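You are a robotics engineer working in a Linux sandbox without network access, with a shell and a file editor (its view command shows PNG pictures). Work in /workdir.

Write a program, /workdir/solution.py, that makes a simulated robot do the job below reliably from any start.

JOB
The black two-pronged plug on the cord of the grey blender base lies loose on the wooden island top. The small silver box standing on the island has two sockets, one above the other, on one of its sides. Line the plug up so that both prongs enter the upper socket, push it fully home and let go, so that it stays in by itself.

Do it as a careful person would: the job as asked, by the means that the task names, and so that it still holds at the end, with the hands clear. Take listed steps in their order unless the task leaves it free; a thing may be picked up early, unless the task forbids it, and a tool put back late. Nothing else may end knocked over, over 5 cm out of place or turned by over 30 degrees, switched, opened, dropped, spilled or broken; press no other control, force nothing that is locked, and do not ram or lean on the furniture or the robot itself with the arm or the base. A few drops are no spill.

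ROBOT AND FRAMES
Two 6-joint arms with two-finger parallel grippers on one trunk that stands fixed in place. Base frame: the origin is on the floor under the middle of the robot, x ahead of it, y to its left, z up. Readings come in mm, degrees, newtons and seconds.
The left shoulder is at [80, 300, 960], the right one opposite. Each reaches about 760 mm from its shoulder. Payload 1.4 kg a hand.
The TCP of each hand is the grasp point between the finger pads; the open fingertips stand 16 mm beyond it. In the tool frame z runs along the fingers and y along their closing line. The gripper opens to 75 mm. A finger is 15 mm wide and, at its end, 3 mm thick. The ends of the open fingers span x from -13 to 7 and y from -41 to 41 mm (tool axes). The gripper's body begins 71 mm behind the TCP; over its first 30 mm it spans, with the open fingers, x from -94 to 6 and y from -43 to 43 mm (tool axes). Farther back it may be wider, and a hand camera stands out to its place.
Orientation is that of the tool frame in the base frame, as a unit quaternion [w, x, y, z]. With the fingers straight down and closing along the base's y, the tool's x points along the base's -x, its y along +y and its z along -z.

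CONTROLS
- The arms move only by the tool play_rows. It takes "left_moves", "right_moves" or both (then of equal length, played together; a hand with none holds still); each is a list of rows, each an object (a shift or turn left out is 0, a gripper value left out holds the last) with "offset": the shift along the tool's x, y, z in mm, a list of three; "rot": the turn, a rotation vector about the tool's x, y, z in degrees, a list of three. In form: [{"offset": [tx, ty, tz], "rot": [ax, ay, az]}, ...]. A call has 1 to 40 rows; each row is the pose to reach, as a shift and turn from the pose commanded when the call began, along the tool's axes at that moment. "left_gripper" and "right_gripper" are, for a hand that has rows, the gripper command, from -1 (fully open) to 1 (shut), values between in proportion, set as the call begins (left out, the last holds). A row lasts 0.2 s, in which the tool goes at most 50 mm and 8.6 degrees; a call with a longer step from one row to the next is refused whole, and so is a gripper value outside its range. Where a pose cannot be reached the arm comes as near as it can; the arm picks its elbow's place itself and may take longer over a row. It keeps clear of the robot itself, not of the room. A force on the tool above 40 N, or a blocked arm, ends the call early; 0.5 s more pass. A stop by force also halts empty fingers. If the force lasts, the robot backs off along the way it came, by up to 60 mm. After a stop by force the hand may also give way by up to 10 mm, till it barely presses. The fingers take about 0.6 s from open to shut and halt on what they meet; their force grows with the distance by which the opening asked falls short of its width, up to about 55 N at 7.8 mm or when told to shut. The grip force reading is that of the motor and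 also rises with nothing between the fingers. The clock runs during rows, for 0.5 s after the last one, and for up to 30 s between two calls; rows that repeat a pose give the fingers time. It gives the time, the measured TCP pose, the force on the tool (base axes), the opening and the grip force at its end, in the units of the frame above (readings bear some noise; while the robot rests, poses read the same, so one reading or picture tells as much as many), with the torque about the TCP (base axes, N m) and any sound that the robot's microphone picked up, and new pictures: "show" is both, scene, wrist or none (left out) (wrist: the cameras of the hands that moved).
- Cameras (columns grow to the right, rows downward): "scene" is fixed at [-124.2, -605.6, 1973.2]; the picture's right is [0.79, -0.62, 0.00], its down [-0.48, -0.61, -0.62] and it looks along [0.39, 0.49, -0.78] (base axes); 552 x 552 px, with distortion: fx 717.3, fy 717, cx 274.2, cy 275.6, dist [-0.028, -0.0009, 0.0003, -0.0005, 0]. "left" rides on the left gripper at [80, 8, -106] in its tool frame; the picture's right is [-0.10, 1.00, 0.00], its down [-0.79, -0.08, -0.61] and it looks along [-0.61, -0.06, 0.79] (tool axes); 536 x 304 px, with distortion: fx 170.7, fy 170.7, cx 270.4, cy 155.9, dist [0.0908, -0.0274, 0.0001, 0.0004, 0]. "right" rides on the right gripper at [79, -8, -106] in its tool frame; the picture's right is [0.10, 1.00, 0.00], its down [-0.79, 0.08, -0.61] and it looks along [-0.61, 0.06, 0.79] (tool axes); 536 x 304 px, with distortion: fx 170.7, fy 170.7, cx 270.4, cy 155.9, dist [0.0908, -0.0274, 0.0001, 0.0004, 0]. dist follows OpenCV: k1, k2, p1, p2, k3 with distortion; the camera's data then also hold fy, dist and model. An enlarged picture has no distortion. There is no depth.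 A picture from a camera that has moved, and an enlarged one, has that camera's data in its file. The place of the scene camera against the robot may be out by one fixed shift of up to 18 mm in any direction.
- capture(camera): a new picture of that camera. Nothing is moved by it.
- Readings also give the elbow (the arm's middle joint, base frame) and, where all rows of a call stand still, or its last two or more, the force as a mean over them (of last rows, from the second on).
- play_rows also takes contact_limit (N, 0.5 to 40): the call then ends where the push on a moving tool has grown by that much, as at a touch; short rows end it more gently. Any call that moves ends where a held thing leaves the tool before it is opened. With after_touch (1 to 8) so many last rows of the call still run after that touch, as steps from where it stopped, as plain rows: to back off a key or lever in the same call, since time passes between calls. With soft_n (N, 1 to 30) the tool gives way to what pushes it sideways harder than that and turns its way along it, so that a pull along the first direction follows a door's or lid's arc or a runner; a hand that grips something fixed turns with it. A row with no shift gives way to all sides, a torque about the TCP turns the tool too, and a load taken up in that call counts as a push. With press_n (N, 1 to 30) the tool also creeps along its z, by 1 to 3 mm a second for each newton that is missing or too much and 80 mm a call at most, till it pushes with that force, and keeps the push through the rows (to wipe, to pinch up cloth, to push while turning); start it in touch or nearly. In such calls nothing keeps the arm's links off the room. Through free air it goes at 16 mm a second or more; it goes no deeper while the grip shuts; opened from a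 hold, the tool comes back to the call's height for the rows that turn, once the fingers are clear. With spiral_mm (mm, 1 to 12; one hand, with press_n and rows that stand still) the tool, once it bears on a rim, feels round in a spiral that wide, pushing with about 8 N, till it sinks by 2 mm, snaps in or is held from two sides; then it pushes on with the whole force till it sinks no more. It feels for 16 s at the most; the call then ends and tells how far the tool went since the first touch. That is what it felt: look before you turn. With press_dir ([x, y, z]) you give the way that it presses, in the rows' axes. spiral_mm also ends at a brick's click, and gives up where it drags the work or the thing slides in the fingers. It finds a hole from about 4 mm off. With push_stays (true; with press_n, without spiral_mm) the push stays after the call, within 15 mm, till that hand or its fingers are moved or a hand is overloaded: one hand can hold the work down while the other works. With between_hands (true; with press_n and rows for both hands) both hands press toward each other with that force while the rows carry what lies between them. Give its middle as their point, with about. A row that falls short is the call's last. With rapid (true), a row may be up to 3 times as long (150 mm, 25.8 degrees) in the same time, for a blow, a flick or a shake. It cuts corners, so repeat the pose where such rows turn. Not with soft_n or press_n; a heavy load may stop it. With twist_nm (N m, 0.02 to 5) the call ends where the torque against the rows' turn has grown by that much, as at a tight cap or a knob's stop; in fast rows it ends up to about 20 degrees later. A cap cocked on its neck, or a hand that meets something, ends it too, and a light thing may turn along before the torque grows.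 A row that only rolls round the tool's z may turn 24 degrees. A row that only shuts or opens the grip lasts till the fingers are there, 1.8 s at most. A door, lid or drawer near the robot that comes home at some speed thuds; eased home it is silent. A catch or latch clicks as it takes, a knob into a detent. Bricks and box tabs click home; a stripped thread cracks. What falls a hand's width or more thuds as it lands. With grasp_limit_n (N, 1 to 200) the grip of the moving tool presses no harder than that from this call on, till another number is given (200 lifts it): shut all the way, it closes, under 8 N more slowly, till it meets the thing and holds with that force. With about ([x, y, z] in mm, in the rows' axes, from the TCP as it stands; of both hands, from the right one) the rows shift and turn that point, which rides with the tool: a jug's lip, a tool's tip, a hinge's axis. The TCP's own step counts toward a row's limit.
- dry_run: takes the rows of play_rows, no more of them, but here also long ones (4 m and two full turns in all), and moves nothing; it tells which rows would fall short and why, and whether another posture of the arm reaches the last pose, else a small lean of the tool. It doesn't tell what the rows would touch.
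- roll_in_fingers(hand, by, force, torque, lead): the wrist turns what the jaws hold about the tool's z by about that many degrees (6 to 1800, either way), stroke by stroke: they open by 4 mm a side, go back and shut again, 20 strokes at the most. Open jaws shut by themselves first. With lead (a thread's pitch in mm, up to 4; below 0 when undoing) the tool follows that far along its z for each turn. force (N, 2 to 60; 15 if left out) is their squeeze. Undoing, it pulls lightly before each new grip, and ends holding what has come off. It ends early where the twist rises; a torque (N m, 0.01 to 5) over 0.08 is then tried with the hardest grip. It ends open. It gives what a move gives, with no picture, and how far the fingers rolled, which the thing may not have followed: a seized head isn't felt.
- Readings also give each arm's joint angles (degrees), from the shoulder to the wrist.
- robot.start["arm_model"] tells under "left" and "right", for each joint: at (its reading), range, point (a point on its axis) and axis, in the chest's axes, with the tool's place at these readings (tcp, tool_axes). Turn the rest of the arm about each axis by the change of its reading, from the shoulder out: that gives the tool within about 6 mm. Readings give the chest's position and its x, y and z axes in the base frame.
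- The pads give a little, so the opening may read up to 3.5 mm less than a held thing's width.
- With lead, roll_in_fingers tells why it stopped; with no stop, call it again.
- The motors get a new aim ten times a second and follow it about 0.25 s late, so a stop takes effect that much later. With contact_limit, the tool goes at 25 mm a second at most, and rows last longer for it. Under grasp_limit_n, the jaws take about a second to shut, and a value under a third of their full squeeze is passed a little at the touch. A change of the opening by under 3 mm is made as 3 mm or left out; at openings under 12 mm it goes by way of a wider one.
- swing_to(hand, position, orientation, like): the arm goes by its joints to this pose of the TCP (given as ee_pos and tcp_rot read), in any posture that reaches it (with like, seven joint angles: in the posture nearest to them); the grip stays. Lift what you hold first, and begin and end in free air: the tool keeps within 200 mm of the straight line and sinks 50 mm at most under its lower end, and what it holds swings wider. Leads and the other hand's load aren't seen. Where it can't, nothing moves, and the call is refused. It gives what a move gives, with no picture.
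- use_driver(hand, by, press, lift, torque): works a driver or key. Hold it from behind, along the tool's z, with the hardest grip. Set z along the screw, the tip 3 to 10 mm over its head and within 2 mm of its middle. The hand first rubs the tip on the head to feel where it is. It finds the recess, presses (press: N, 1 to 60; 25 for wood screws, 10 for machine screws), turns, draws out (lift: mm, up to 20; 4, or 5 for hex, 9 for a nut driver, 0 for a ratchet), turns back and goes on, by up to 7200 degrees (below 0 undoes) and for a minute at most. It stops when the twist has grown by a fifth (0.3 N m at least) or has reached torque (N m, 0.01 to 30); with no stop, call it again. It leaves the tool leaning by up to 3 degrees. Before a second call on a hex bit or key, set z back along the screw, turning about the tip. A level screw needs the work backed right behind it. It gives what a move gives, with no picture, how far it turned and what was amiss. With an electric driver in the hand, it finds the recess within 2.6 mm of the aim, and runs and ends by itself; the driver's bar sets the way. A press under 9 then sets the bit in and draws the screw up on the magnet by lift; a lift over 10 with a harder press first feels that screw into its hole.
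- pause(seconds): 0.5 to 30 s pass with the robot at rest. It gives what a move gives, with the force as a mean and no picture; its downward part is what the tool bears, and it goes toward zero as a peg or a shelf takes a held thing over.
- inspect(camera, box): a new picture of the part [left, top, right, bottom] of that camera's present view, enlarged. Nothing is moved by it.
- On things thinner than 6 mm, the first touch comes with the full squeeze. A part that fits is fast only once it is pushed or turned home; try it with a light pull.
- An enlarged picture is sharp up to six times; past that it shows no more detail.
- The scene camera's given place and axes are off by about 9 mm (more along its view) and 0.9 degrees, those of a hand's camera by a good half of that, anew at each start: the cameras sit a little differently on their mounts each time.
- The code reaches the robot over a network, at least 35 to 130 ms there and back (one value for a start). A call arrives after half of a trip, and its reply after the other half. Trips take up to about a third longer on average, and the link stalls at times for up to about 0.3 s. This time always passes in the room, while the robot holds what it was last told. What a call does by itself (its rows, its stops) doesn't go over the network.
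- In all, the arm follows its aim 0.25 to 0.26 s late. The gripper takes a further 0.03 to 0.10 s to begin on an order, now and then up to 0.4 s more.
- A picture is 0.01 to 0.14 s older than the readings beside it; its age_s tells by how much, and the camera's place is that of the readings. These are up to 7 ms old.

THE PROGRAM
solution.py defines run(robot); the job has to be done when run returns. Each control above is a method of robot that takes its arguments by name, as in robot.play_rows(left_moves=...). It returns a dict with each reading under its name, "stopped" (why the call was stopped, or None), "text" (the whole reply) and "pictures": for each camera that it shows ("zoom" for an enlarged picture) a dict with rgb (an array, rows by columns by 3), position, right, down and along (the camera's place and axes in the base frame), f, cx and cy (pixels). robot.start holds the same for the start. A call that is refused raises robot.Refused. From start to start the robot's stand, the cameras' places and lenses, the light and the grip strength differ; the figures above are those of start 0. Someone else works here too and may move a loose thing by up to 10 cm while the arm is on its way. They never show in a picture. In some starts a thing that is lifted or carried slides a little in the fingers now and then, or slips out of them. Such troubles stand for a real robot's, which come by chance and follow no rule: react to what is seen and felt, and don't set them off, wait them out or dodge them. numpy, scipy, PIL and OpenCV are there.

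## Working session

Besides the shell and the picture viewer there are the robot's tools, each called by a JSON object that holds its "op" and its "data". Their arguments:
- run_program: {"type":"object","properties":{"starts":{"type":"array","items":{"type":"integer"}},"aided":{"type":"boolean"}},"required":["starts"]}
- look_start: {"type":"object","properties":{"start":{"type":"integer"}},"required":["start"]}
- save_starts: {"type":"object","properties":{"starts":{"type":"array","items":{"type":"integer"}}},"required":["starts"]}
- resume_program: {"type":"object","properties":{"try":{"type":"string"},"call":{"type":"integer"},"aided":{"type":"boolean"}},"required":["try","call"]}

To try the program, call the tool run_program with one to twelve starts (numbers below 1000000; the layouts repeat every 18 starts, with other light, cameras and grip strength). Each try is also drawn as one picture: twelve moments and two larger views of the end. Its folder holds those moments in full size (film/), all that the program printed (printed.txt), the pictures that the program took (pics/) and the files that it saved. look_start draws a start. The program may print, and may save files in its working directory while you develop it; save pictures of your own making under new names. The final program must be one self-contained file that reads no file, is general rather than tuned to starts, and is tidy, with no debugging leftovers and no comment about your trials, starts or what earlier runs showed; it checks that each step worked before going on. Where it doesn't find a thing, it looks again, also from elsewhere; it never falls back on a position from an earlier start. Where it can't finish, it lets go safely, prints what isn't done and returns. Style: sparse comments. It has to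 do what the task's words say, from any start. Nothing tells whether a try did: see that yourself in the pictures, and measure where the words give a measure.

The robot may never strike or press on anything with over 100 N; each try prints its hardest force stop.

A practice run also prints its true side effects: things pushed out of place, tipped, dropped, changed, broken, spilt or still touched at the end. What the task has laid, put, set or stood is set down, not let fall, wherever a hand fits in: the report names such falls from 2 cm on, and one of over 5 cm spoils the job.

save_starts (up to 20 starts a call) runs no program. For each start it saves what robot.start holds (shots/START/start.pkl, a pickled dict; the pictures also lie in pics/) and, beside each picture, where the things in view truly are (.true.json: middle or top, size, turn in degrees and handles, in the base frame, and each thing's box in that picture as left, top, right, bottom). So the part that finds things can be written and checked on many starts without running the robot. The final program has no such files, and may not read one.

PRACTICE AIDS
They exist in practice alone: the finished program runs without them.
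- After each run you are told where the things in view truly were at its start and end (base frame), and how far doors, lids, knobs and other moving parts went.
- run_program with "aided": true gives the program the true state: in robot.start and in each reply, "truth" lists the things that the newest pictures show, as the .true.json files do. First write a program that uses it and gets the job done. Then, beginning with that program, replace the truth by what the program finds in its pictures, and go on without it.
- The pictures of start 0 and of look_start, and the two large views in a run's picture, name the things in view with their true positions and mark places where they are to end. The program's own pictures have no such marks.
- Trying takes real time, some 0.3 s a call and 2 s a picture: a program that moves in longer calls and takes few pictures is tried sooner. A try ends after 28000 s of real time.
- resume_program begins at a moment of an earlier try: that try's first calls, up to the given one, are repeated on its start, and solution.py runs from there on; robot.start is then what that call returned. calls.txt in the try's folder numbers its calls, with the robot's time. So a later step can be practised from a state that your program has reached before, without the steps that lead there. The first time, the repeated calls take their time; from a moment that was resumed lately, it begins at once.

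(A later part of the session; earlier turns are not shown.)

```bash
cd /workdir && ls && cat mk.sh && wc -l src/*.py && cat src/a_geo.py src/b_socket.py
```

```text
__pycache__
dev.py
dv.py
e1.py
kin.py
ld.py
lg.py
lib0.py
mk.sh
out.sh
ov.py
pics
runs
sheet.py
shots
solution.py
src
start0
t1.py
t2.py
t3.py
t4.py
t5.py
t6.py
t7.py
t8.py
t9.py
tmp
x1.py
cat src/*.py "$@" > solution.py; python3 -m py_compile solution.py
  133 src/a_geo.py
  112 src/b_socket.py
  123 src/c_shape.py
   47 src/d_plug.py
  140 src/e_arm.py
  177 src/f_job.py
  732 total
"""Plug the blender in: take the plug with the left hand, line it up by the hand camera, push it home."""
import cv2
import numpy as np
from scipy import ndimage
from scipy.spatial.transform import Rotation

X, Y, Z = np.eye(3)


class Trouble(Exception):
    pass


# ---------------------------------------------------------------- geometry

def unit(v):
    v = np.asarray(v, float)
    return v / np.linalg.norm(v, axis=-1, keepdims=True)


def turn(vector):
    angle = np.linalg.norm(vector)
    if angle < 1e-12:
        return np.eye(3)
    x, y, z = np.asarray(vector) / angle
    k = np.array([[0, -z, y], [z, 0, -x], [-y, x, 0]])
    return np.eye(3) + np.sin(angle) * k + (1 - np.cos(angle)) * k @ k


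def turn_vector(matrix):
    return Rotation.from_matrix(matrix).as_rotvec()


def axes(z, x):
    z = unit(z)
    x = unit(x - z * np.dot(x, z))
    return np.column_stack([x, np.cross(z, x), z])


def degrees_between(a, b):
    return np.degrees(np.arccos(np.clip(unit(a) @ unit(b), -1, 1)))


class Pose:
    def __init__(self, p=(0, 0, 0), R=np.eye(3)):
        self.p, self.R = np.array(p, float), np.array(R, float)
        self.x, self.y, self.z = self.R.T

    def __matmul__(self, other):
        return Pose(self(other.p), self.R @ other.R)

    def __call__(self, points):
        return np.asarray(points, float) @ self.R.T + self.p

    def inv(self):
        return Pose(-self.R.T @ self.p, self.R.T)

    def shifted(self, shift):
        return Pose(self.p + shift, self.R)

    def nudged(self, step):
        """Shifted and turned along its own axes."""
        return self @ Pose(step[:3], turn(step[3:]))

    def step_to(self, other):
        between = self.inv() @ other
        return np.r_[between.p, turn_vector(between.R)]


def spread(mm, degrees):
    return np.r_[np.broadcast_to(mm, 3), np.radians(np.broadcast_to(degrees, 3))]


class View:
    def __init__(self, picture, pose=None):
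        self.rgb = np.asarray(picture["rgb"], np.float32)
        self.grey = self.rgb.mean(2)
        self.warm = np.maximum(1.6 * self.rgb[..., 0] - self.rgb[..., 2], 0)
        self.size = np.array(self.grey.shape[::-1])
        self.pose = pose or Pose(picture["position"], axes(picture["along"], np.array(picture["right"])))
        self.f = np.array([picture["f"], picture.get("fy") or picture["f"]])
        self.centre = np.array([picture["cx"], picture["cy"]])
        dist = picture.get("dist")
        self.dist = np.zeros(5) if dist is None else np.array(dist, float)

    def bend(self, xy):
        k1, k2, p1, p2, k3 = self.dist
        x, y = xy[..., 0], xy[..., 1]
        r = np.minimum(x * x + y * y, 3.0)
        gain = 1 + k1 * r + k2 * r ** 2 + k3 * r ** 3
        return np.stack([x * gain + 2 * p1 * x * y + p2 * (r + 2 * x * x),
                         y * gain + p1 * (r + 2 * y * y) + 2 * p2 * x * y], -1)

    def depth(self, points):
        return (np.asarray(points) - self.pose.p) @ self.pose.z

    def project(self, points):
        local = (np.asarray(points) - self.pose.p) @ self.pose.R
        return self.bend(local[..., :2] / np.maximum(local[..., 2:], 1.0)) * self.f + self.centre

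    def ray(self, pixels):
        seen = (np.asarray(pixels, float) - self.centre) / self.f
        xy = seen
        for _ in range(12):
            xy = xy + seen - self.bend(xy)
        return unit(np.concatenate([xy, np.ones_like(xy[..., :1])], -1) @ self.pose.R.T)

    def on_plane(self, pixels, point, normal):
        ray = self.ray(pixels)
        return self.pose.p + ray * (((point - self.pose.p) @ normal) / (ray @ normal))[..., None]

    def scale(self, point):
        """Pixels per millimetre at a point."""
        return self.f[0] / max(self.depth(point), 1.0)

    def shows(self, pixels, margin=0):
        return ((pixels >= margin) & (pixels <= self.size - 1 - margin)).all(-1)


def sample(image, pixels):
    return ndimage.map_coordinates(image, [pixels[..., 1], pixels[..., 0]], order=1, mode="nearest")


def fit_pose(pose, misfit, prior, doubt, rounds=6):
    """Robust Gauss-Newton fit of misfit(pose), given in units of its noise, tied to a prior."""
    delta = spread(0.01, 0.01)
    for _ in range(rounds):
        r = misfit(pose)
        jac = np.stack([(misfit(pose.nudged(d)) - r) / d.sum() for d in np.diag(delta)], 1)
        weight = 1 / (1 + (r / max(2.0, 2 * np.median(np.abs(r)))) ** 2)
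        normal = jac.T @ (jac * weight[:, None]) + np.diag(doubt ** -2.0)
        pose = pose.nudged(np.linalg.solve(normal, pose.step_to(prior) / doubt ** 2 - jac.T @ (r * weight)))
    return pose


# ---------------------------------------------------------------- the socket
# Its frame: origin where the middle of the seated plug's face lies, z out of the plate, y up.

SOCKET_PITCH = 42.0
SOCKET_HEIGHT = 89.0
SLOT_RISE = 3.0
EARTH_DROP = 7.4
HOLES = np.array([[x, y - drop, 0] for drop in (0, SOCKET_PITCH)
                  for x, y in ((-6.5, SLOT_RISE), (6.5, SLOT_RISE), (0, -EARTH_DROP))])
LINES = [np.eye(9, dtype=np.uint8), np.eye(9, dtype=np.uint8)[::-1], np.ones((1, 9), np.uint8), np.ones((9, 1), np.uint8)]


def dark_spots(view, span):
    """Middles of small dark marks, up to span pixels across, on a pale ground."""
    grey = cv2.GaussianBlur(view.grey, (0, 0), 0.6)
    kernel = np.ones((int(span) | 1,) * 2, np.uint8)
    ground = cv2.morphologyEx(cv2.GaussianBlur(grey, (0, 0), 1.0), cv2.MORPH_CLOSE, kernel)
    darkness = 1 - grey / np.maximum(ground, 1)
    labels, _ = ndimage.label((darkness > 0.2) & (ground > 60), np.ones((3, 3)))
    spots = []
    for index, box in enumerate(ndimage.find_objects(labels), 1):
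        rows, cols = box
        if max(rows.stop - rows.start, cols.stop - cols.start) > 2.5 * span:
            continue
        if not view.shows(np.array([[cols.start, rows.start], [cols.stop, rows.stop]]), 3).all():
            continue
        wide = slice(rows.start - 3, rows.stop + 3), slice(cols.start - 3, cols.stop + 3)
        mark = labels[wide] == index
        near = ndimage.binary_dilation(mark)
        rim = ndimage.binary_dilation(near, iterations=2) & ~near
        dark = darkness[wide]
        if dark[mark].max() < 0.27 or np.percentile(grey[wide][rim], 15) < 0.72 * np.median(ground[wide][rim]):
            continue
        row, col = ndimage.center_of_mass(np.clip(dark - 0.3 * dark[mark].max(), 0, None) * near)
        spots.append([col + wide[1].start, row + wide[0].start])
    return np.array(spots).reshape(-1, 2)


def pale_specks(view):
    """Pixels where small dark marks crowd on a white ground, the likeliest first."""
    white = view.rgb.min(2)
    ground = cv2.morphologyEx(white, cv2.MORPH_CLOSE, np.ones((5, 5), np.uint8))
    lines = np.max([cv2.morphologyEx(ground - white, cv2.MORPH_OPEN, kernel) for kernel in LINES], 0)
    plain = cv2.erode(ground, np.ones((9, 9), np.uint8)) > 0.7 * cv2.dilate(ground, np.ones((9, 9), np.uint8))
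    score = cv2.GaussianBlur(np.clip(ground - white - lines - 8, 0, 40) * plain * (ground > 90), (0, 0), 6)
    rows, cols = np.nonzero((score == ndimage.maximum_filter(score, 45)) & (score > 0))
    return np.column_stack([cols, rows])[np.argsort(-score[rows, cols])]


def fit_holes(view, holes, pixels, prior, doubt):
    pose = fit_pose(prior, lambda p: (view.project(p(holes)) - pixels).ravel() / 0.2, prior, doubt, 10)
    return pose, np.linalg.norm(view.project(pose(holes)) - pixels, axis=1).max()


def find_socket(view, nearest=110, farthest=700):
    """The pose of the upper socket, from the pattern of all six holes."""
    spots = dark_spots(view, 7 * view.f[0] / nearest)
    if len(spots) < 6:
        return None
    rays = view.ray(spots)
    middles = (spots[:, None] + spots[None]) / 2
    gaps = np.linalg.norm(spots[:, None] - spots[None], axis=2)
    found = []
    for i, j in zip(*np.nonzero(gaps > 15)):
        reach = np.linalg.lstsq(np.column_stack([rays[i], -rays[j]]), SOCKET_PITCH * Z, rcond=None)[0]
        ends = view.pose.p + rays[[i, j]] * reach[:, None]
        if not 0.8 * nearest < reach[0] < farthest or degrees_between(ends[0] - ends[1], Z) > 14:
            continue
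        chosen = []
        for earth, end in zip((i, j), ends):
            middle = view.project(end + unit(ends[0] - ends[1]) * (SLOT_RISE + EARTH_DROP))
            miss = np.linalg.norm(middles - middle, axis=2) / gaps[i, j]
            miss[(gaps < 0.04 * gaps[i, j]) | (gaps > 0.5 * gaps[i, j])] = 1
            a, b = np.unravel_index(miss.argmin(), miss.shape)
            if miss[a, b] < 0.04:
                chosen += [a, b, earth] if np.cross(rays[a], rays[b])[2] < 0 else [b, a, earth]
        if len(set(chosen)) < 6:
            continue
        facing = unit(-rays[i] * [1, 1, 0])
        for yaw in (-1, 0, 1):
            normal = turn(yaw * Z) @ facing
            guess = Pose(ends[0] + EARTH_DROP * Z, axes(normal, np.cross(Z, normal)))
            pose, miss = fit_holes(view, HOLES, spots[chosen], guess, spread(100, (8, 100, 8)))
            if miss < 0.4 + 0.004 * gaps[i, j] and degrees_between(pose.y, Z) < 12:
                found.append((miss + 0.05 * degrees_between(pose.y, Z), pose))
    return min(found, key=lambda f: f[0])[1] if found else None


def track_socket(view, guess, doubt, hidden=None):
    """The socket's pose near a guess, from the holes that nothing hides."""
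    scale = view.scale(guess.p)
    spots = dark_spots(view, 7 * scale)
    expected = view.project(guess(HOLES))
    free = view.shows(expected, 2 * scale)
    if hidden is not None:
        free &= sample(hidden, expected) < 0.5
    if free.sum() < 3 or len(spots) < 3:
        return None
    holes, expected = HOLES[free], expected[free]
    shifts = (spots[:, None] - expected[None]).reshape(-1, 2)
    shifts = shifts[np.linalg.norm(shifts, axis=1) < 3 * doubt[0] * scale]
    if not len(shifts):
        return None
    misses = np.linalg.norm(spots[None, None] - (expected[None] + shifts[:, None])[:, :, None], axis=3)
    misses = misses[np.minimum(misses.min(2), 2 * scale).sum(1).argmin()]
    matched = misses.min(1) < 2 * scale
    if matched.sum() < max(3, len(holes) - 1):
        return None
    pose, miss = fit_holes(view, holes[matched], spots[misses.argmin(1)[matched]], guess, doubt)
    return pose if miss < 0.4 + 0.2 * scale else None
```

```bash
cd /workdir && cat src/c_shape.py src/d_plug.py
```

```text
# ---------------------------------------------------------------- dark things, by their outline

FAINT = 0.15


def block(low, high, bevel=0.0):
    low, high = np.array(low, float) + bevel, np.array(high, float) - bevel
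    corners = np.array(list(np.ndindex(2, 2, 2)))
    ways = unit(corners[1:]) if bevel else np.zeros((1, 3))
    return np.concatenate([low + c * (high - low) + bevel * ways * (2 * c - 1) for c in corners])


def cone(z0, r0, z1, r1):
    around = np.arange(16) * np.pi / 8
    return np.array([[r * np.cos(a), r * np.sin(a), z] for z, r in ((z0, r0), (z1, r1)) for a in around])


def find_edges(view, tone, pixels, normals, reach, brass, shaded):
    """Along each normal, the distance to the step from dark to light, and its contrast.
    Where a shadow adjoins, the first step counts, else the strongest."""
    steps = np.arange(-int(reach) - 3, int(reach) + 4)
    across = normals[:, ::-1] * [1, -1]
    at = (pixels[:, None, None] + normals[:, None, None] * steps[:, None, None]
          + across[:, None, None] * np.arange(-1, 2)[:, None])
    profile = np.where(brass[:, None], sample(view.rgb[..., 2], at).mean(2), sample(tone, at).mean(2))
    profile = ndimage.gaussian_filter1d(profile, 0.7, axis=1)
    slope = np.gradient(profile, axis=1)
    level = np.log(profile + 20)
    contrast = np.roll(level, -2, 1) - np.roll(level, 2, 1)
    peak = (slope >= np.roll(slope, 1, 1)) & (slope > np.roll(slope, -1, 1)) & (np.abs(steps) <= reach)
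    first = (peak & (contrast > FAINT)).argmax(1)
    strongest = (contrast * peak * np.exp(-0.7 * (steps / reach) ** 2)).argmax(1)
    best = np.where(shaded, first, strongest).clip(1, len(steps) - 2)
    rows = np.arange(len(pixels))
    before, here, after = (slope[rows, best + k] for k in (-1, 0, 1))
    fraction = np.clip(0.5 * (before - after) / np.minimum(before - 2 * here + after, -1e-6), -1, 1)
    return steps[best] + fraction, (contrast * peak)[rows, best]


class Shape:
    """Convex parts, dark or brass. Covers, and clutter in the base frame, hide stretches of their outline."""

    def __init__(self, dark, brass=(), covers=(), clutter=(), on_wood=False):
        self.dark, self.brass, self.covers, self.clutter, self.on_wood = dark, brass, covers, clutter, on_wood

    def tone(self, view):
        return view.warm if self.on_wood else view.grey

    def outline(self, view, pose):
        """Points of the outline, their outward normals in the picture and whether they are of brass."""
        scale = view.scale(pose.p)
        hulls = []
        for part in [*self.dark, *self.brass, *self.covers, *map(pose.inv(), self.clutter)]:
            pixels = view.project(pose(part))
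            order = cv2.convexHull(pixels.astype(np.float32), returnPoints=False).ravel()
            side = np.roll(pixels[order], -1, 0) - pixels[order]
            length = np.linalg.norm(side, axis=1) + 1e-9
            hulls.append((part[order], pixels[order], length, side[:, ::-1] * [1, -1] / length[:, None]))
        found = []
        for index, (corners, _, length, normals) in enumerate(hulls[:len(self.dark) + len(self.brass)]):
            ends = np.r_[0, np.cumsum(length)]
            at = np.arange(0.3 * scale, ends[-1], 0.7 * scale)
            side = np.searchsorted(ends, at) - 1
            along = (at - ends[side]) / length[side]
            points = corners[side] + along[:, None] * (np.roll(corners, -1, 0) - corners)[side]
            pixels = view.project(pose(points))
            keep = view.shows(pixels, 4)
            for other, (_, starts, _, outward) in enumerate(hulls):
                if other != index:
                    keep &= (pixels @ outward.T - (starts * outward).sum(1)).max(1) > 0.6 * scale
            found.append((points[keep], normals[side][keep], np.full(keep.sum(), index >= len(self.dark))))
        return [np.concatenate(column) for column in zip(*found)]

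    def search(self, view, pose, radius):
        """The best match to be had by sliding the shape across the view."""
        scale = view.scale(pose.p)
        points, normals, brass = self.outline(view, pose)
        points, normals = points[~brass][::2], normals[~brass][::2]
        if len(points) < 15:
            return pose
        level = np.log(cv2.GaussianBlur(self.tone(view), (0, 0), 0.5 * scale) + 20)
        steps = np.arange(-radius, radius + 0.1, 0.8) * scale
        shifts = np.stack(np.meshgrid(steps, steps), -1).reshape(-1, 1, 2)
        pixels = view.project(pose(points)) + shifts
        inside, outside = (sample(level, pixels + side * scale * normals) for side in (-1.2, 1.2))
        score = np.clip(outside - inside, -0.2, 0.6).mean(1)
        ray = view.ray(view.project(pose.p) + shifts[score.argmax(), 0])
        return Pose(view.pose.p + ray * view.depth(pose.p) / (ray @ view.pose.z), pose.R)

    def fit(self, view, pose, prior, doubt, reaches=(3, 2, 1.3, 0.8, 0.6)):
        """The pose by the outline, and the share of that outline that the picture bears out."""
        for reach in reaches:
            if not 70 < view.depth(pose.p) < 1500:
                return pose, 0.0
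            scale = view.scale(pose.p)
            points, normals, brass = self.outline(view, pose)
            if len(points) < 40:
                return pose, 0.0
            pixels = view.project(pose(points))
            offset, contrast = find_edges(view, self.tone(view), pixels, normals, max(2.0, reach * scale),
                                          brass, self.on_wood & (points[:, 2] < 2.5))
            good = contrast > FAINT
            if good.sum() < 25:
                return pose, 0.0
            edges = pixels + normals * offset[:, None]
            noise = (0.4 + 0.2 * reach * scale) / np.sqrt(np.clip(contrast[good] / 0.5, 0, 1))

            def misfit(p):
                return ((view.project(p(points)) - edges) * normals).sum(1)

            pose = fit_pose(pose, lambda p: misfit(p)[good] / noise, prior, doubt, 2)
        return pose, float(np.mean(good * np.exp(-(misfit(pose) / (0.7 + 0.1 * scale)) ** 2)))

    def find(self, view, guesses, radius, doubt, depths=(0,)):
        """The best fit, starting from each guess at each depth along the line of sight."""
        fits = []
        for depth in depths:
            ray = unit(guesses[0].p - view.pose.p)
            shift = self.search(view, guesses[0].shifted(depth * ray), radius).p - guesses[0].p
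            fits += [self.fit(view, guess.shifted(shift), guess, doubt) for guess in guesses]
        return max(fits, key=lambda fit: fit[1])


# ---------------------------------------------------------------- the fingers and the plug
# The plug's frame: origin in the middle of its face, z toward the cord, x from prong to prong.

def fingers(opening):
    sections = (16, (-4.6, 6.5), 2.9), (-8, (-25.8, 5.0), 8.3)
    return [np.array([[x, side * (opening / 2 + y), z] for z, xs, thick in sections for x in xs for y in (0, thick)])
            for side in (-1, 1)]


OPEN_FINGERS = Shape(fingers(75), covers=[block((-29, y, -20), (5, y + 17, -8)) for y in (-57, 40)])
BODY = block((-12, -10, 0), (12, 10, 26), 3.0)
RELIEF = cone(26, 5.5, 36, 4.0)
CORD_STUB = cone(35, 4.0, 44, 4.0)
PRONGS = [block((x - 0.75, -3.2, -8), (x + 0.75, 3.2, 0)) for x in (-6.5, 6.5)]
MIDDLE = np.array([0, 0, 13.0])


def plug_shape(prongs=False, clutter=()):
    return Shape([BODY, RELIEF], PRONGS if prongs else [], [CORD_STUB], clutter, not prongs)


def dark_lumps(view, table):
    """Places on the table that may be the plug, the likeliest first."""
    xs, ys = (view.pose.p[i] + np.arange(-600, 600, 4.0) for i in (0, 1))
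    points = np.stack([*np.meshgrid(xs, ys), np.full((len(ys), len(xs)), table + MIDDLE[2])], -1)
    valid = view.shows(view.project(points), 10) & (view.depth(points) > 90)
    ray = unit(points[valid] - view.pose.p)
    side = unit(np.cross(ray, Z))
    up = np.cross(side, ray)

    def ring(radius, count):
        angles = np.arange(count) * 2 * np.pi / count
        offsets = [radius * (np.cos(a) * side + np.sin(a) * up) for a in angles]
        return np.log([sample(view.grey, view.project(points[valid] + offset)) + 20 for offset in offsets])

    score = np.zeros(valid.shape)
    score[valid] = np.sort(ring(24, 10), 0)[2] - ring(6, 6).max(0)
    peaks = (score == ndimage.maximum_filter(score, 15)) & (score > 0.25)
    return points[peaks][np.argsort(-score[peaks])]


def recognise_plug(view, point):
    """The plug standing near a point, turned any way: its pose and the fit's quality."""
    guesses = [Pose(point - MIDDLE, turn(yaw * Z)) for yaw in np.radians(np.arange(0, 180, 15))]
    return plug_shape().find(view, guesses, 12, spread((40, 40, 20), (3, 3, 12)), (-20, 0, 20, 40))
```

```bash
cd /workdir && cat src/e_arm.py src/f_job.py
```

```text
# ---------------------------------------------------------------- the left arm and its camera

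DEAD_ZONE = np.radians([0.16, 0.5, 0.4, 0.25, 0.1, 0.1])
STIFFNESS = np.array([220.0, 220.0, 220.0, 55.0, 55.0, 55.0]) * 1000  # N mm per radian
FULL_OPENING = 75.0


class Arm:
    """Moves are planned joint by joint, so that the command can lead each joint by its friction."""

    def __init__(self, robot):
        self.robot = robot
        model = robot.start["arm_model"]["left"]
        chest = Pose(robot.start["chest position"], np.transpose(robot.start["chest axes"]))
        self.used = np.linalg.norm(model["axis"], axis=1) > 0.5
        self.zero = np.radians(model["at"])[self.used]
        self.limits = np.radians(model["range"])[self.used].T + np.radians([[1.5], [-1.5]])
        self.pivots = chest(model["point"])[self.used]
        self.hinges = unit(np.array(model["axis"])[self.used] @ chest.R.T)
        self.home = chest @ Pose(model["tcp"], axes(model["tool_axes"][2], np.array(model["tool_axes"][0])))
        self.lead = np.zeros(6)
        self.read(robot.start)
        self.lens = View(robot.start["pictures"]["left"])
        self.mount = self.tool.inv() @ self.lens.pose

    def read(self, reply):
        w, x, y, z = reply["left_tcp_rot"]
        self.tool = Pose(reply["left_ee_pos"], Rotation.from_quat([x, y, z, w]).as_matrix())
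        self.joints = self.solve(self.tool, np.radians(reply["left_joint angles"])[self.used], False)[0]
        self.opening = reply["left_opening"]
        self.force = np.array(reply["left_contact_force"])
        self.text = reply.get("text") or ""

    def forward(self, joints):
        """The tool's pose and Jacobian."""
        chain, pivots, hinges = Pose(), [], []
        for pivot, hinge, angle in zip(self.pivots, self.hinges, joints - self.zero):
            pivots.append(chain(pivot))
            hinges.append(chain.R @ hinge)
            R = turn(hinge * angle)
            chain = chain @ Pose(pivot - R @ pivot, R)
        tool = chain @ self.home
        return tool, np.vstack([np.cross(hinges, tool.p - pivots).T, np.transpose(hinges)])

    def solve(self, target, joints, limited=True):
        weight = np.repeat([1.0, 200.0], 3)
        for _ in range(40):
            tool, jac = self.forward(joints)
            miss = weight * np.r_[target.p - tool.p, turn_vector(target.R @ tool.R.T)]
            if np.linalg.norm(miss) < 0.02:
                break
            jac = jac * weight[:, None]
            step = np.linalg.solve(jac.T @ jac + 25 * np.eye(6), jac.T @ miss)
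            joints = joints + step * min(1, 0.3 / np.abs(step).max())
            if limited:
                joints = np.clip(joints, *self.limits)
        return joints, np.linalg.norm(miss) < 1.0

    def plan(self, target, stride=25.0, joints=None):
        """Joint angles along the straight way to a pose, or None where it leaves the arm's reach."""
        joints = self.joints if joints is None else joints
        start = self.forward(joints)[0]
        step = start.step_to(target)
        count = int(min(38, 1 + max(np.linalg.norm(step[:3]) / stride, np.degrees(np.linalg.norm(step[3:])) / 5)))
        path = []
        for i in range(1, count + 1):
            joints, reached = self.solve(start.nudged(step * i / count), joints)
            if not reached:
                return None
            path.append(joints)
        return path

    def play(self, commands, **options):
        start = self.forward(self.joints + self.lead)[0]
        steps = [start.step_to(self.forward(joints)[0]) for joints in commands]
        rows = [{"offset": step[:3].tolist(), "rot": np.degrees(step[3:]).tolist()} for step in steps]
        reply = self.robot.play_rows(left_moves=rows + rows[-1:], **options)
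        self.read(reply)
        self.lead = np.zeros(6) if reply["stopped"] else commands[-1] - self.joints
        return reply["stopped"]

    def move(self, target, stride=25.0, **options):
        path = self.plan(target, stride)
        if path is None:
            raise Trouble("the arm cannot reach there")
        commands, lead, sense = [], np.clip(self.lead, -DEAD_ZONE, DEAD_ZONE), np.zeros(6)
        before = mark = self.joints
        for joints in path:
            moving = np.abs(joints - mark) > np.radians(0.04)
            sense = np.where(moving, np.sign(joints - mark), sense)
            lead, mark = np.where(moving, sense * DEAD_ZONE, lead), np.where(moving, joints, mark)
            commands.append(joints + lead)
        stopped = self.play(commands, **options)
        if stopped:
            raise Trouble(f"a move was stopped ({stopped})")
        followed = (sense != 0) & (np.abs(self.joints - before) > np.radians(0.1))
        self.lead = np.where(followed, sense * DEAD_ZONE, np.clip(self.lead, -DEAD_ZONE, DEAD_ZONE))

    def press(self, force, point, joints):
        """Lead the joints, from the given angles, so that the hand bears on a point with this force."""
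        tool, jac = self.forward(joints)
        torque = jac.T @ np.r_[force, np.cross(point - tool.p, force)]
        start = self.joints + self.lead
        goal = joints + torque / STIFFNESS + DEAD_ZONE * np.tanh(torque / 500)
        return self.play([start + (goal - start) * i / 3 for i in (1, 2, 3)])

    def grip(self, opening):
        lead = self.lead
        stopped = self.play([self.joints + lead], left_gripper=1 - 2 * opening / FULL_OPENING)
        self.lead = self.lead if stopped else lead

    def camera(self):
        self.lens.pose = self.tool @ self.mount
        return self.lens

    def picture(self):
        return View(self.robot.capture(camera="left")["pictures"]["left"], self.camera().pose)

    def enlarge(self, pixel, width):
        size = self.lens.size
        half = np.clip(width, 90, size[0] - 2) / 2 * size / size[0]
        middle = np.clip(pixel, half, size - half)
        box = [int(edge) for edge in (*(middle - half), *(middle + half))]
        return View(self.robot.inspect(camera="left", box=box)["pictures"]["zoom"], self.camera().pose)

    def look_at(self, points, margin):
        lens = self.camera()
        pixels = lens.project(points)
        span = np.ptp(pixels, axis=0) + 2 * margin * lens.scale(np.mean(points, 0))
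        return self.enlarge((pixels.min(0) + pixels.max(0)) / 2, (span / lens.size).max() * lens.size[0])

    def calibrate(self):
        """Place the camera against the open fingers, where its own picture shows them."""
        view = self.look_at(self.tool(np.concatenate(fingers(FULL_OPENING))), 18)
        seen, quality = OPEN_FINGERS.find(view, [self.tool], 18, spread(6, 0.3), (-6, 6))
        if quality > 0.5:
            self.mount = seen.inv() @ view.pose
        return quality > 0.5


# ---------------------------------------------------------------- the job

def leaning(pitch, azimuth=0.0):
    """Fingers ahead and down by pitch degrees, closing sideways."""
    return turn(np.radians(azimuth) * Z) @ turn(np.radians(90 + pitch) * Y)


LOOKOUTS = [Pose((390, 190, 1050), leaning(58)), Pose((420, 40, 1070), leaning(52, 10)),
            Pose((380, 280, 1080), leaning(58, -30)), Pose((400, 100, 1100), leaning(50, -15))]
PITCHES = 32, 28
FINGERTIP = np.array([0, 0, 16.0])
PINCH = np.array([0.5, 0, 10.0])
APPROACH = np.array([[-70, 0, 75], [-40, 0, 30], [-16, 0, 8], [0, 0, 0]])
LIFT = 35.0
STANDOFF = 70.0
AIMS = (0, 0), (2.5, 0), (-2.5, 0), (0, 2), (0, -2)


class Job:
    def __init__(self, robot):
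        self.arm = Arm(robot)
        self.calibrated = False
        self.socket = None
        self.held = None
        self.spin = Pose()

    def spot_socket(self):
        for pixel in pale_specks(self.arm.picture())[:5]:
            socket = find_socket(self.arm.enlarge(pixel, 180))
            if socket:
                return socket

    def spot_plug(self):
        view = self.arm.picture()
        for point in dark_lumps(view, self.socket.p[2] - SOCKET_HEIGHT)[:4]:
            plug, quality = recognise_plug(self.arm.look_at([point], 30), point)
            if quality > 0.62:
                return plug if plug.x[0] > 0 else plug @ Pose(R=turn(np.pi * Z))

    def survey(self, spot, name):
        for lookout in LOOKOUTS:
            if self.arm.plan(lookout):
                self.arm.move(lookout)
                self.calibrated = self.calibrated or self.arm.calibrate()
                found = spot()
                if found:
                    return found
        raise Trouble(f"the {name} was not found")

    def seat(self, gap, aim=(0, 0)):
        return self.socket @ Pose([*aim, gap]) @ self.spin

    def choose_grasp(self, plug):
        """The hand's pose in the plug's frame, such that the arm can also carry it to the socket."""
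        for pitch in PITCHES:
            grasp = Pose(PINCH - leaning(pitch) @ FINGERTIP, leaning(pitch))
            for self.spin in (Pose(R=turn(np.pi * Z)), Pose()):
                path = [self.arm.joints]
                for pose in plug, plug.shifted(LIFT * Z), self.seat(STANDOFF), self.seat(-25):
                    path = path and self.arm.plan(pose @ grasp, 60, path[-1])
                if path:
                    return grasp
        raise Trouble("the plug stands out of reach")

    def clutter(self):
        return [self.arm.tool(finger) for finger in fingers(self.arm.opening)]

    def follow_plug(self, plug):
        view = self.arm.look_at(plug(np.concatenate([BODY, RELIEF])), 14)
        upright = Pose(plug.p, axes(Z, plug.x))
        seen, quality = plug_shape(clutter=self.clutter()).find(view, [upright], 16, spread(8, (3, 0.7, 1)), (-8, 0, 8))
        if quality < 0.4:
            raise Trouble("the plug is not where it was seen")
        return seen

    def pick(self, plug):
        """A flat hand keeps the broad fingers behind the cord, whose arch would twist the plug if squeezed."""
        arm = self.arm
        grasp = self.choose_grasp(plug)
        arm.grip(52)
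        for standoff in APPROACH:
            arm.move(plug @ grasp.shifted(standoff), 15)
            plug = self.follow_plug(plug)
        for _ in range(2):
            miss = plug.inv()(arm.tool.p) - grasp.p
            if (np.abs(miss) < (2.5, 3, 2)).all():
                break
            arm.move(plug @ grasp)
            plug = self.follow_plug(plug)
        for opening in 38, 28, 0, 0:
            arm.grip(opening)
        middle = arm.tool.inv()(plug(MIDDLE)) * [1, 0, 1]
        R = axes(arm.tool.R.T @ plug.z * [1, 0, 1], grasp.R.T @ X)
        self.held = Pose(middle - R @ MIDDLE, R)
        self.check_opening()
        arm.move(arm.tool.shifted(LIFT * Z), 10)
        self.see_held()

    def check_opening(self):
        if not 16.5 < self.arm.opening < 21.5:
            raise Trouble("the plug is not squarely between the fingers")

    def see_held(self):
        self.check_opening()
        guess = self.arm.tool @ self.held
        view = self.arm.look_at(guess(np.concatenate([*PRONGS, RELIEF])), 6)
        seen, quality = plug_shape(True, self.clutter()).find(view, [guess], 8, spread((5, 0.5, 5), (1, 5, 1)), (-4, 0, 4))
        if quality < 0.4:
            raise Trouble("the plug cannot be made out in the hand")
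        self.held = self.arm.tool.inv() @ seen

    def see_socket(self, margin):
        view = self.arm.look_at(self.socket(HOLES), margin)
        socket = find_socket(view, 90, 300) or track_socket(view, self.socket, spread(margin / 3, 2))
        if not socket:
            raise Trouble("the socket is not where it was seen")
        self.socket = socket

    def offer(self, gap, aim=(0, 0), stride=10):
        self.arm.move(self.seat(gap, aim) @ self.held.inv(), stride)

    def miss(self, aim):
        return self.socket.inv()(self.arm.tool(self.held.p)) - [*aim, 0]

    def line_up(self, aim):
        for gap, margin in (40, 12), (22, 8):
            self.offer(gap, aim)
            self.see_held()
            self.see_socket(margin)
        for gap in 17, 14, 11, 9, 7, 5.5, 4:
            self.offer(gap, aim)
        for _ in range(4):
            if np.abs(self.miss(aim)[:2]).max() < 1.2:
                break
            self.offer(4, aim)

    def push(self, aim):
        arm = self.arm
        self.offer(1.5, aim)
        home = arm.plan(self.seat(0, aim) @ self.held.inv())[-1]
        snapped = False
        for newtons in range(5, 45, 4):
            arm.press(-newtons * self.socket.z, self.socket.p, home)
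            snapped = "snap" in arm.text
            if snapped or np.linalg.norm(arm.force) > 34:
                break
        arm.press(np.zeros(3), self.socket.p, arm.joints)
        return snapped

    def let_go(self):
        arm = self.arm
        arm.grip(35)
        arm.grip(60)
        self.held = None
        back = unit(-arm.tool.z + 0.4 * arm.tool.x)
        arm.move(arm.tool.shifted(60 * back), 10)

    def run(self):
        arm = self.arm
        arm.move(arm.tool.shifted(90 * Z))
        self.socket = self.survey(self.spot_socket, "socket")
        self.pick(self.survey(self.spot_plug, "plug"))
        self.offer(STANDOFF, stride=15)
        self.see_held()
        self.see_socket(30)
        for aim in AIMS:
            self.line_up(aim)
            if self.push(aim):
                break
        self.let_go()


def run(robot):
    try:
        Job(robot).run()
    except Trouble as trouble:
        print("Not done:", trouble)
```

```bash
cd /workdir && cat dev.py lg.py ov.py ld.py dv.py sheet.py; ls runs; ls runs/014_start0/pics
```

```text
# ---- development logging
import pickle, traceback
LOG=[]
class Spy:
    def __init__(s,r): s._r=r; s.start=r.start; s.Refused=r.Refused; s.last=r.start; LOG.append(('start',{},r.start))
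    def __getattr__(s,n):
        def f(**kw):
            out=getattr(s._r,n)(**kw); LOG.append((n,kw,out))
            if n=='play_rows': s.last=out
            return out
        return f
def _tr(r):
    for t in r.get('truth') or []:
        if t['name']=='blender plug': return t['centre']+[t['yaw'],t['tilt']]
def _p(p): return np.round(np.r_[p.p,np.degrees(turn_vector(p.R))],1).tolist()
def _wrap(cls,name,after):
    if not hasattr(cls,name): return
    f=getattr(cls,name)
    def g(self,*a,**k):
        try: out=f(self,*a,**k)
        except Trouble as t:
            LOG.append(('note',name,'TROUBLE %s'%t)); raise
        LOG.append(('note',name,after(self,a,out))); return out
    setattr(cls,name,g)
_play=Arm.play
def _play2(self,commands,**o):
    q,l=self.joints,self.lead; out=_play(self,commands,**o); LOG.append(('joints',dict(q0=q,lead=l,cmd=commands[-1],q1=self.joints),None)); return out
Arm.play=_play2
_fit=Shape.find
def _fit2(self,view,*a,**k):
    out=_fit(self,view,*a,**k); LOG.append(('fit',dict(pose=(out[0].p,out[0].R),cam=(view.pose.p,view.pose.R),shape=self.__dict__),out[1])); return out
Shape.find=_fit2
def _q(): return round([l for l in LOG if l[0]=='fit'][-1][2],2)
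def _tl(): return _tr([l for l in LOG if l[0] in('inspect','play_rows')][-1][2])
def _heard(a): return [l for l in a.text.split('\n') if not l.startswith(('t:','left_','right_','chest','left joints','right joints'))]
_wrap(Arm,'calibrate',lambda s,a,o:(o,_q(),_p(s.mount)))
_wrap(Arm,'move',lambda s,a,o:(_p(s.tool)[:3],'err',np.round(s.tool.p-a[0].p,1).tolist(),'F',s.force.tolist(),*_heard(s)))
_wrap(Arm,'press',lambda s,a,o:(round(np.linalg.norm(a[0])),_p(s.tool),'F',s.force.tolist(),o,_tl(),*_heard(s)))
_wrap(Arm,'grip',lambda s,a,o:(a[0],s.opening,o,_tl(),*_heard(s)))
_wrap(Job,'spot_socket',lambda s,a,o:o and _p(o))
_wrap(Job,'spot_plug',lambda s,a,o:o and (_p(o),_q()))
_wrap(Job,'follow_plug',lambda s,a,o:(_p(o),_q(),_tl()))
_wrap(Job,'see_held',lambda s,a,o:('tip',np.round(s.held.inv()(FINGERTIP),1).tolist(),_p(s.held),_q(),_tl()))
_wrap(Job,'see_socket',lambda s,a,o:(np.round(s.socket.p,1).tolist(),np.round(np.degrees(turn_vector(s.socket.R@axes(Y,-X).T)),1).tolist(),'centre',np.round(s.socket.inv()(s.arm.tool(s.held([0,0,18]))),1).tolist()))
_wrap(Job,'offer',lambda s,a,o:(a[0],np.round(s.miss((0,0)),1).tolist(),_tl()))
_wrap(Job,'push',lambda s,a,o:o)
_run=run
def run(robot):
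    try: _run(Spy(robot))
    except Exception: traceback.print_exc()
    pickle.dump(LOG,open('log.pkl','wb'))
    with open('notes.txt','w') as f:
        for l in LOG:
            if l[0]=='note': print(l[1],*(l[2] if isinstance(l[2],tuple) else [l[2]]),file=f)
from ld import *
def log(run): return pickle.load(open(glob.glob(f'/workdir/runs/{run}')[0]+'/log.pkl','rb'))
def truths(L):
    for i,l in enumerate(L):
        if l[0] in('inspect','capture','play_rows') and l[2].get('truth'):
            t=tr(l[2],'blender plug'); c=tr(l[2],'blender cord')
            print(i,l[0],l[2].get('left_ee_pos'),t and (t['centre'],t['yaw'],t['tilt']),c and (c.get('corners'),c.get('top_z')))
def mkshape(d):
    s=Shape([]); s.__dict__.update(d); return s
def fits(L):
    "every Shape.fit with its view"
    out=[];pic=None
    for i,l in enumerate(L):
        if l[0]=='inspect': pic=l[2]['pictures']['zoom']; k=i
        if l[0]=='fit': out.append((k,View(pic,Pose(*l[1]['cam'])),Pose(*l[1]['pose']),mkshape(l[1]['shape']),l[2]))
    return out
import sys
from lg import *
ims=[]
for r in sys.argv[1:]:
    for f in fits(log(r)):
        if len(f[3].dark[0])<10: continue
        im=draw(f[1],f[2],shape=f[3]); cv2.putText(im,f'{f[0]} {f[4]:.2f}',(2,14),0,.5,(255,0,0),1); ims.append(im)
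tile(ims,8,scale=.75)
import glob,json
for f in sorted(glob.glob('/workdir/src/*.py')): exec(compile(open(f).read(),f,'exec'))
from dv import *
np.set_printoptions(precision=2,suppress=True,linewidth=200)
def load(f):
    p=json.load(open(f+'.json')); p['rgb']=cv2.imread(f+'.png')[:,:,::-1].copy(); return p
def tr(r,name):
    for t in r['truth']:
        if t['name']==name: return t
def draw(v,pose,prongs=True,s=2,half=32,shape=None):
    im=cv2.resize(((v.rgb/255)**.6*255).astype(np.uint8),None,fx=s,fy=s,interpolation=cv2.INTER_CUBIC)
    pts,_,_=(shape or plug_shape(prongs)).outline(v,pose)
    for u in v.project(pose(pts)): cv2.circle(im,tuple(np.round((u+.5)*s-.5).astype(int)),1,(0,255,0),-1)
    c=(v.project(pose([0,0,14]))*s).astype(int); h=int(half*v.scale(pose.p)*s)
    im=cv2.copyMakeBorder(im,2*h,2*h,2*h,2*h,0); c=np.clip(c+2*h,h,np.array(im.shape[1::-1])-h)
    return cv2.resize(im[c[1]-h:c[1]+h,c[0]-int(h*.7):c[0]+int(h*.7)],(224,320),interpolation=cv2.INTER_AREA)
def tool(r,h='left'):
    q=r[h+'_tcp_rot']; return Pose(r[h+'_ee_pos'],Rotation.from_quat([*q[1:],q[0]]).as_matrix())
import pickle,numpy as np,cv2
def data(s,run='010'): return pickle.load(open(f'/workdir/runs/{run}_start{s}/data.pkl','rb'))
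def tile(ims,cols,out='tmp/a.png',scale=1):
    rows=[]
    for i in range(0,len(ims),cols):
        r=ims[i:i+cols]; H=max(x.shape[0] for x in r)
        rows.append(np.hstack([cv2.copyMakeBorder(np.ascontiguousarray(x),0,H-x.shape[0],0,2,0) for x in r]))
    W=max(r.shape[1] for r in rows)
    im=np.vstack([cv2.copyMakeBorder(r,0,2,0,W-r.shape[1],0) for r in rows])[:,:,::-1]
    if scale!=1: im=cv2.resize(im,None,fx=scale,fy=scale,interpolation=cv2.INTER_AREA)
    cv2.imwrite('/workdir/'+out,im)
import sys,glob,cv2,numpy as np
# usage: sheet.py rundir out cols name...
d,out,cols=sys.argv[1],sys.argv[2],int(sys.argv[3]); ims=[]
for n in sys.argv[4:]:
    for f in sorted(glob.glob(f'{d}/pics/{n}*.png')):
        im=cv2.imread(f); cv2.putText(im,f.split('/')[-1][:-4],(3,14),0,.5,(0,255,255),1); ims.append(im)
rows=[]
for i in range(0,len(ims),cols):
    r=ims[i:i+cols]; H=max(x.shape[0] for x in r)
    rows.append(np.hstack([cv2.copyMakeBorder(x,0,H-x.shape[0],0,2,0) for x in r]))
W=max(r.shape[1] for r in rows)
cv2.imwrite(out,np.vstack([cv2.copyMakeBorder(r,0,2,0,W-r.shape[1],0) for r in rows]))
002_start9
003_start0
004_start0
005_start0
006_start0
007_start0
008_start0
009_start0
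010_start0
010_start1
010_start10
010_start11
010_start2
010_start3
010_start4
010_start5
010_start6
010_start7
010_start8
010_start9
011_start0
012_start0
013_start0
014_start0
000_left.json
000_left.png
000_right.json
000_right.png
000_scene.json
000_scene.png
004_left.json
004_left.png
005_zoom.json
005_zoom.png
```

```bash
cd /workdir && python3 sheet.py runs/014_start0 tmp/a.png 2 004_left 005_zoom; cat x1.py; cat t9.py; ls runs/005_start0/pics; cat runs/005_start0/calls.txt | cut -c1-150
```

```text
def run(robot):
    a=Arm(robot); a.move(a.tool.shifted([0,0,60]))

    q=robot.start['right_tcp_rot']; T=Pose(robot.start['right_ee_pos'],Rotation.from_quat([*q[1:],q[0]]).as_matrix())
    a.move(Pose([300,-60,900],leaning(50,-70)))
    a.picture()
    a.look_at(T([[-100,40,-100],[30,40,30]]),15)
from lg import *
L=log('012*'); st=L[0][2]; T0=tool(st); m0=T0.inv()@View(st['pictures']['left']).pose
f=fits(L)[0]; mount=f[2].inv()@f[1].pose
v=View(load(f'runs/005_start0/pics/025_zoom')); so=find_socket(v,90,300); print('socket read',(v.pose@m0.inv()@mount@v.pose.inv()@so).p, so.R)
ims=[]
for n in('005_start0/pics/022','005_start0/pics/025','007_start0/pics/036','007_start0/pics/056'):
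    v=View(load(f'runs/{n}_zoom')); print(v.f,v.centre)
    ims.append(((v.rgb/255)**.5*255).astype(np.uint8)[:,140:400])
tile(ims[:1]+ims[2:],3,scale=2)
000_left.json
000_left.png
000_right.json
000_right.png
000_scene.json
000_scene.png
004_right.json
004_right.png
006_left.json
006_left.png
007_left.json
007_left.png
008_left.json
008_left.png
009_zoom.json
009_zoom.png
011_left.json
011_left.png
012_left.json
012_left.png
013_left.json
013_left.png
014_left.json
014_left.png
016_zoom.json
016_zoom.png
017_zoom.json
017_zoom.png
018_left.json
018_left.png
019_zoom.json
019_zoom.png
020_zoom.json
020_zoom.png
021_left.json
021_left.png
021_scene.json
021_scene.png
022_zoom.json
022_zoom.png
023_zoom.json
023_zoom.png
024_left.json
024_left.png
024_scene.json
024_scene.png
025_zoom.json
025_zoom.png
026_zoom.json
026_zoom.png
1 1.4 s play_rows
2 3.5 s play_rows
3 4.9 s play_rows
4 7.7 s play_rows
5 9.3 s play_rows
6 11.1 s play_rows
7 12.7 s play_rows
8 12.7 s inspect
9 14.1 s play_rows
10 15.5 s play_rows
11 17.1 s play_rows
12 19.1 s play_rows
13 19.1 s inspect
14 19.2 s inspect
15 21.0 s play_rows
16 21.1 s inspect
17 21.1 s inspect
18 25.7 s play_rows
19 25.8 s inspect
20 25.9 s inspect
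21 27.7 s play_rows
22 27.8 s inspect
23 27.9 s inspect
```

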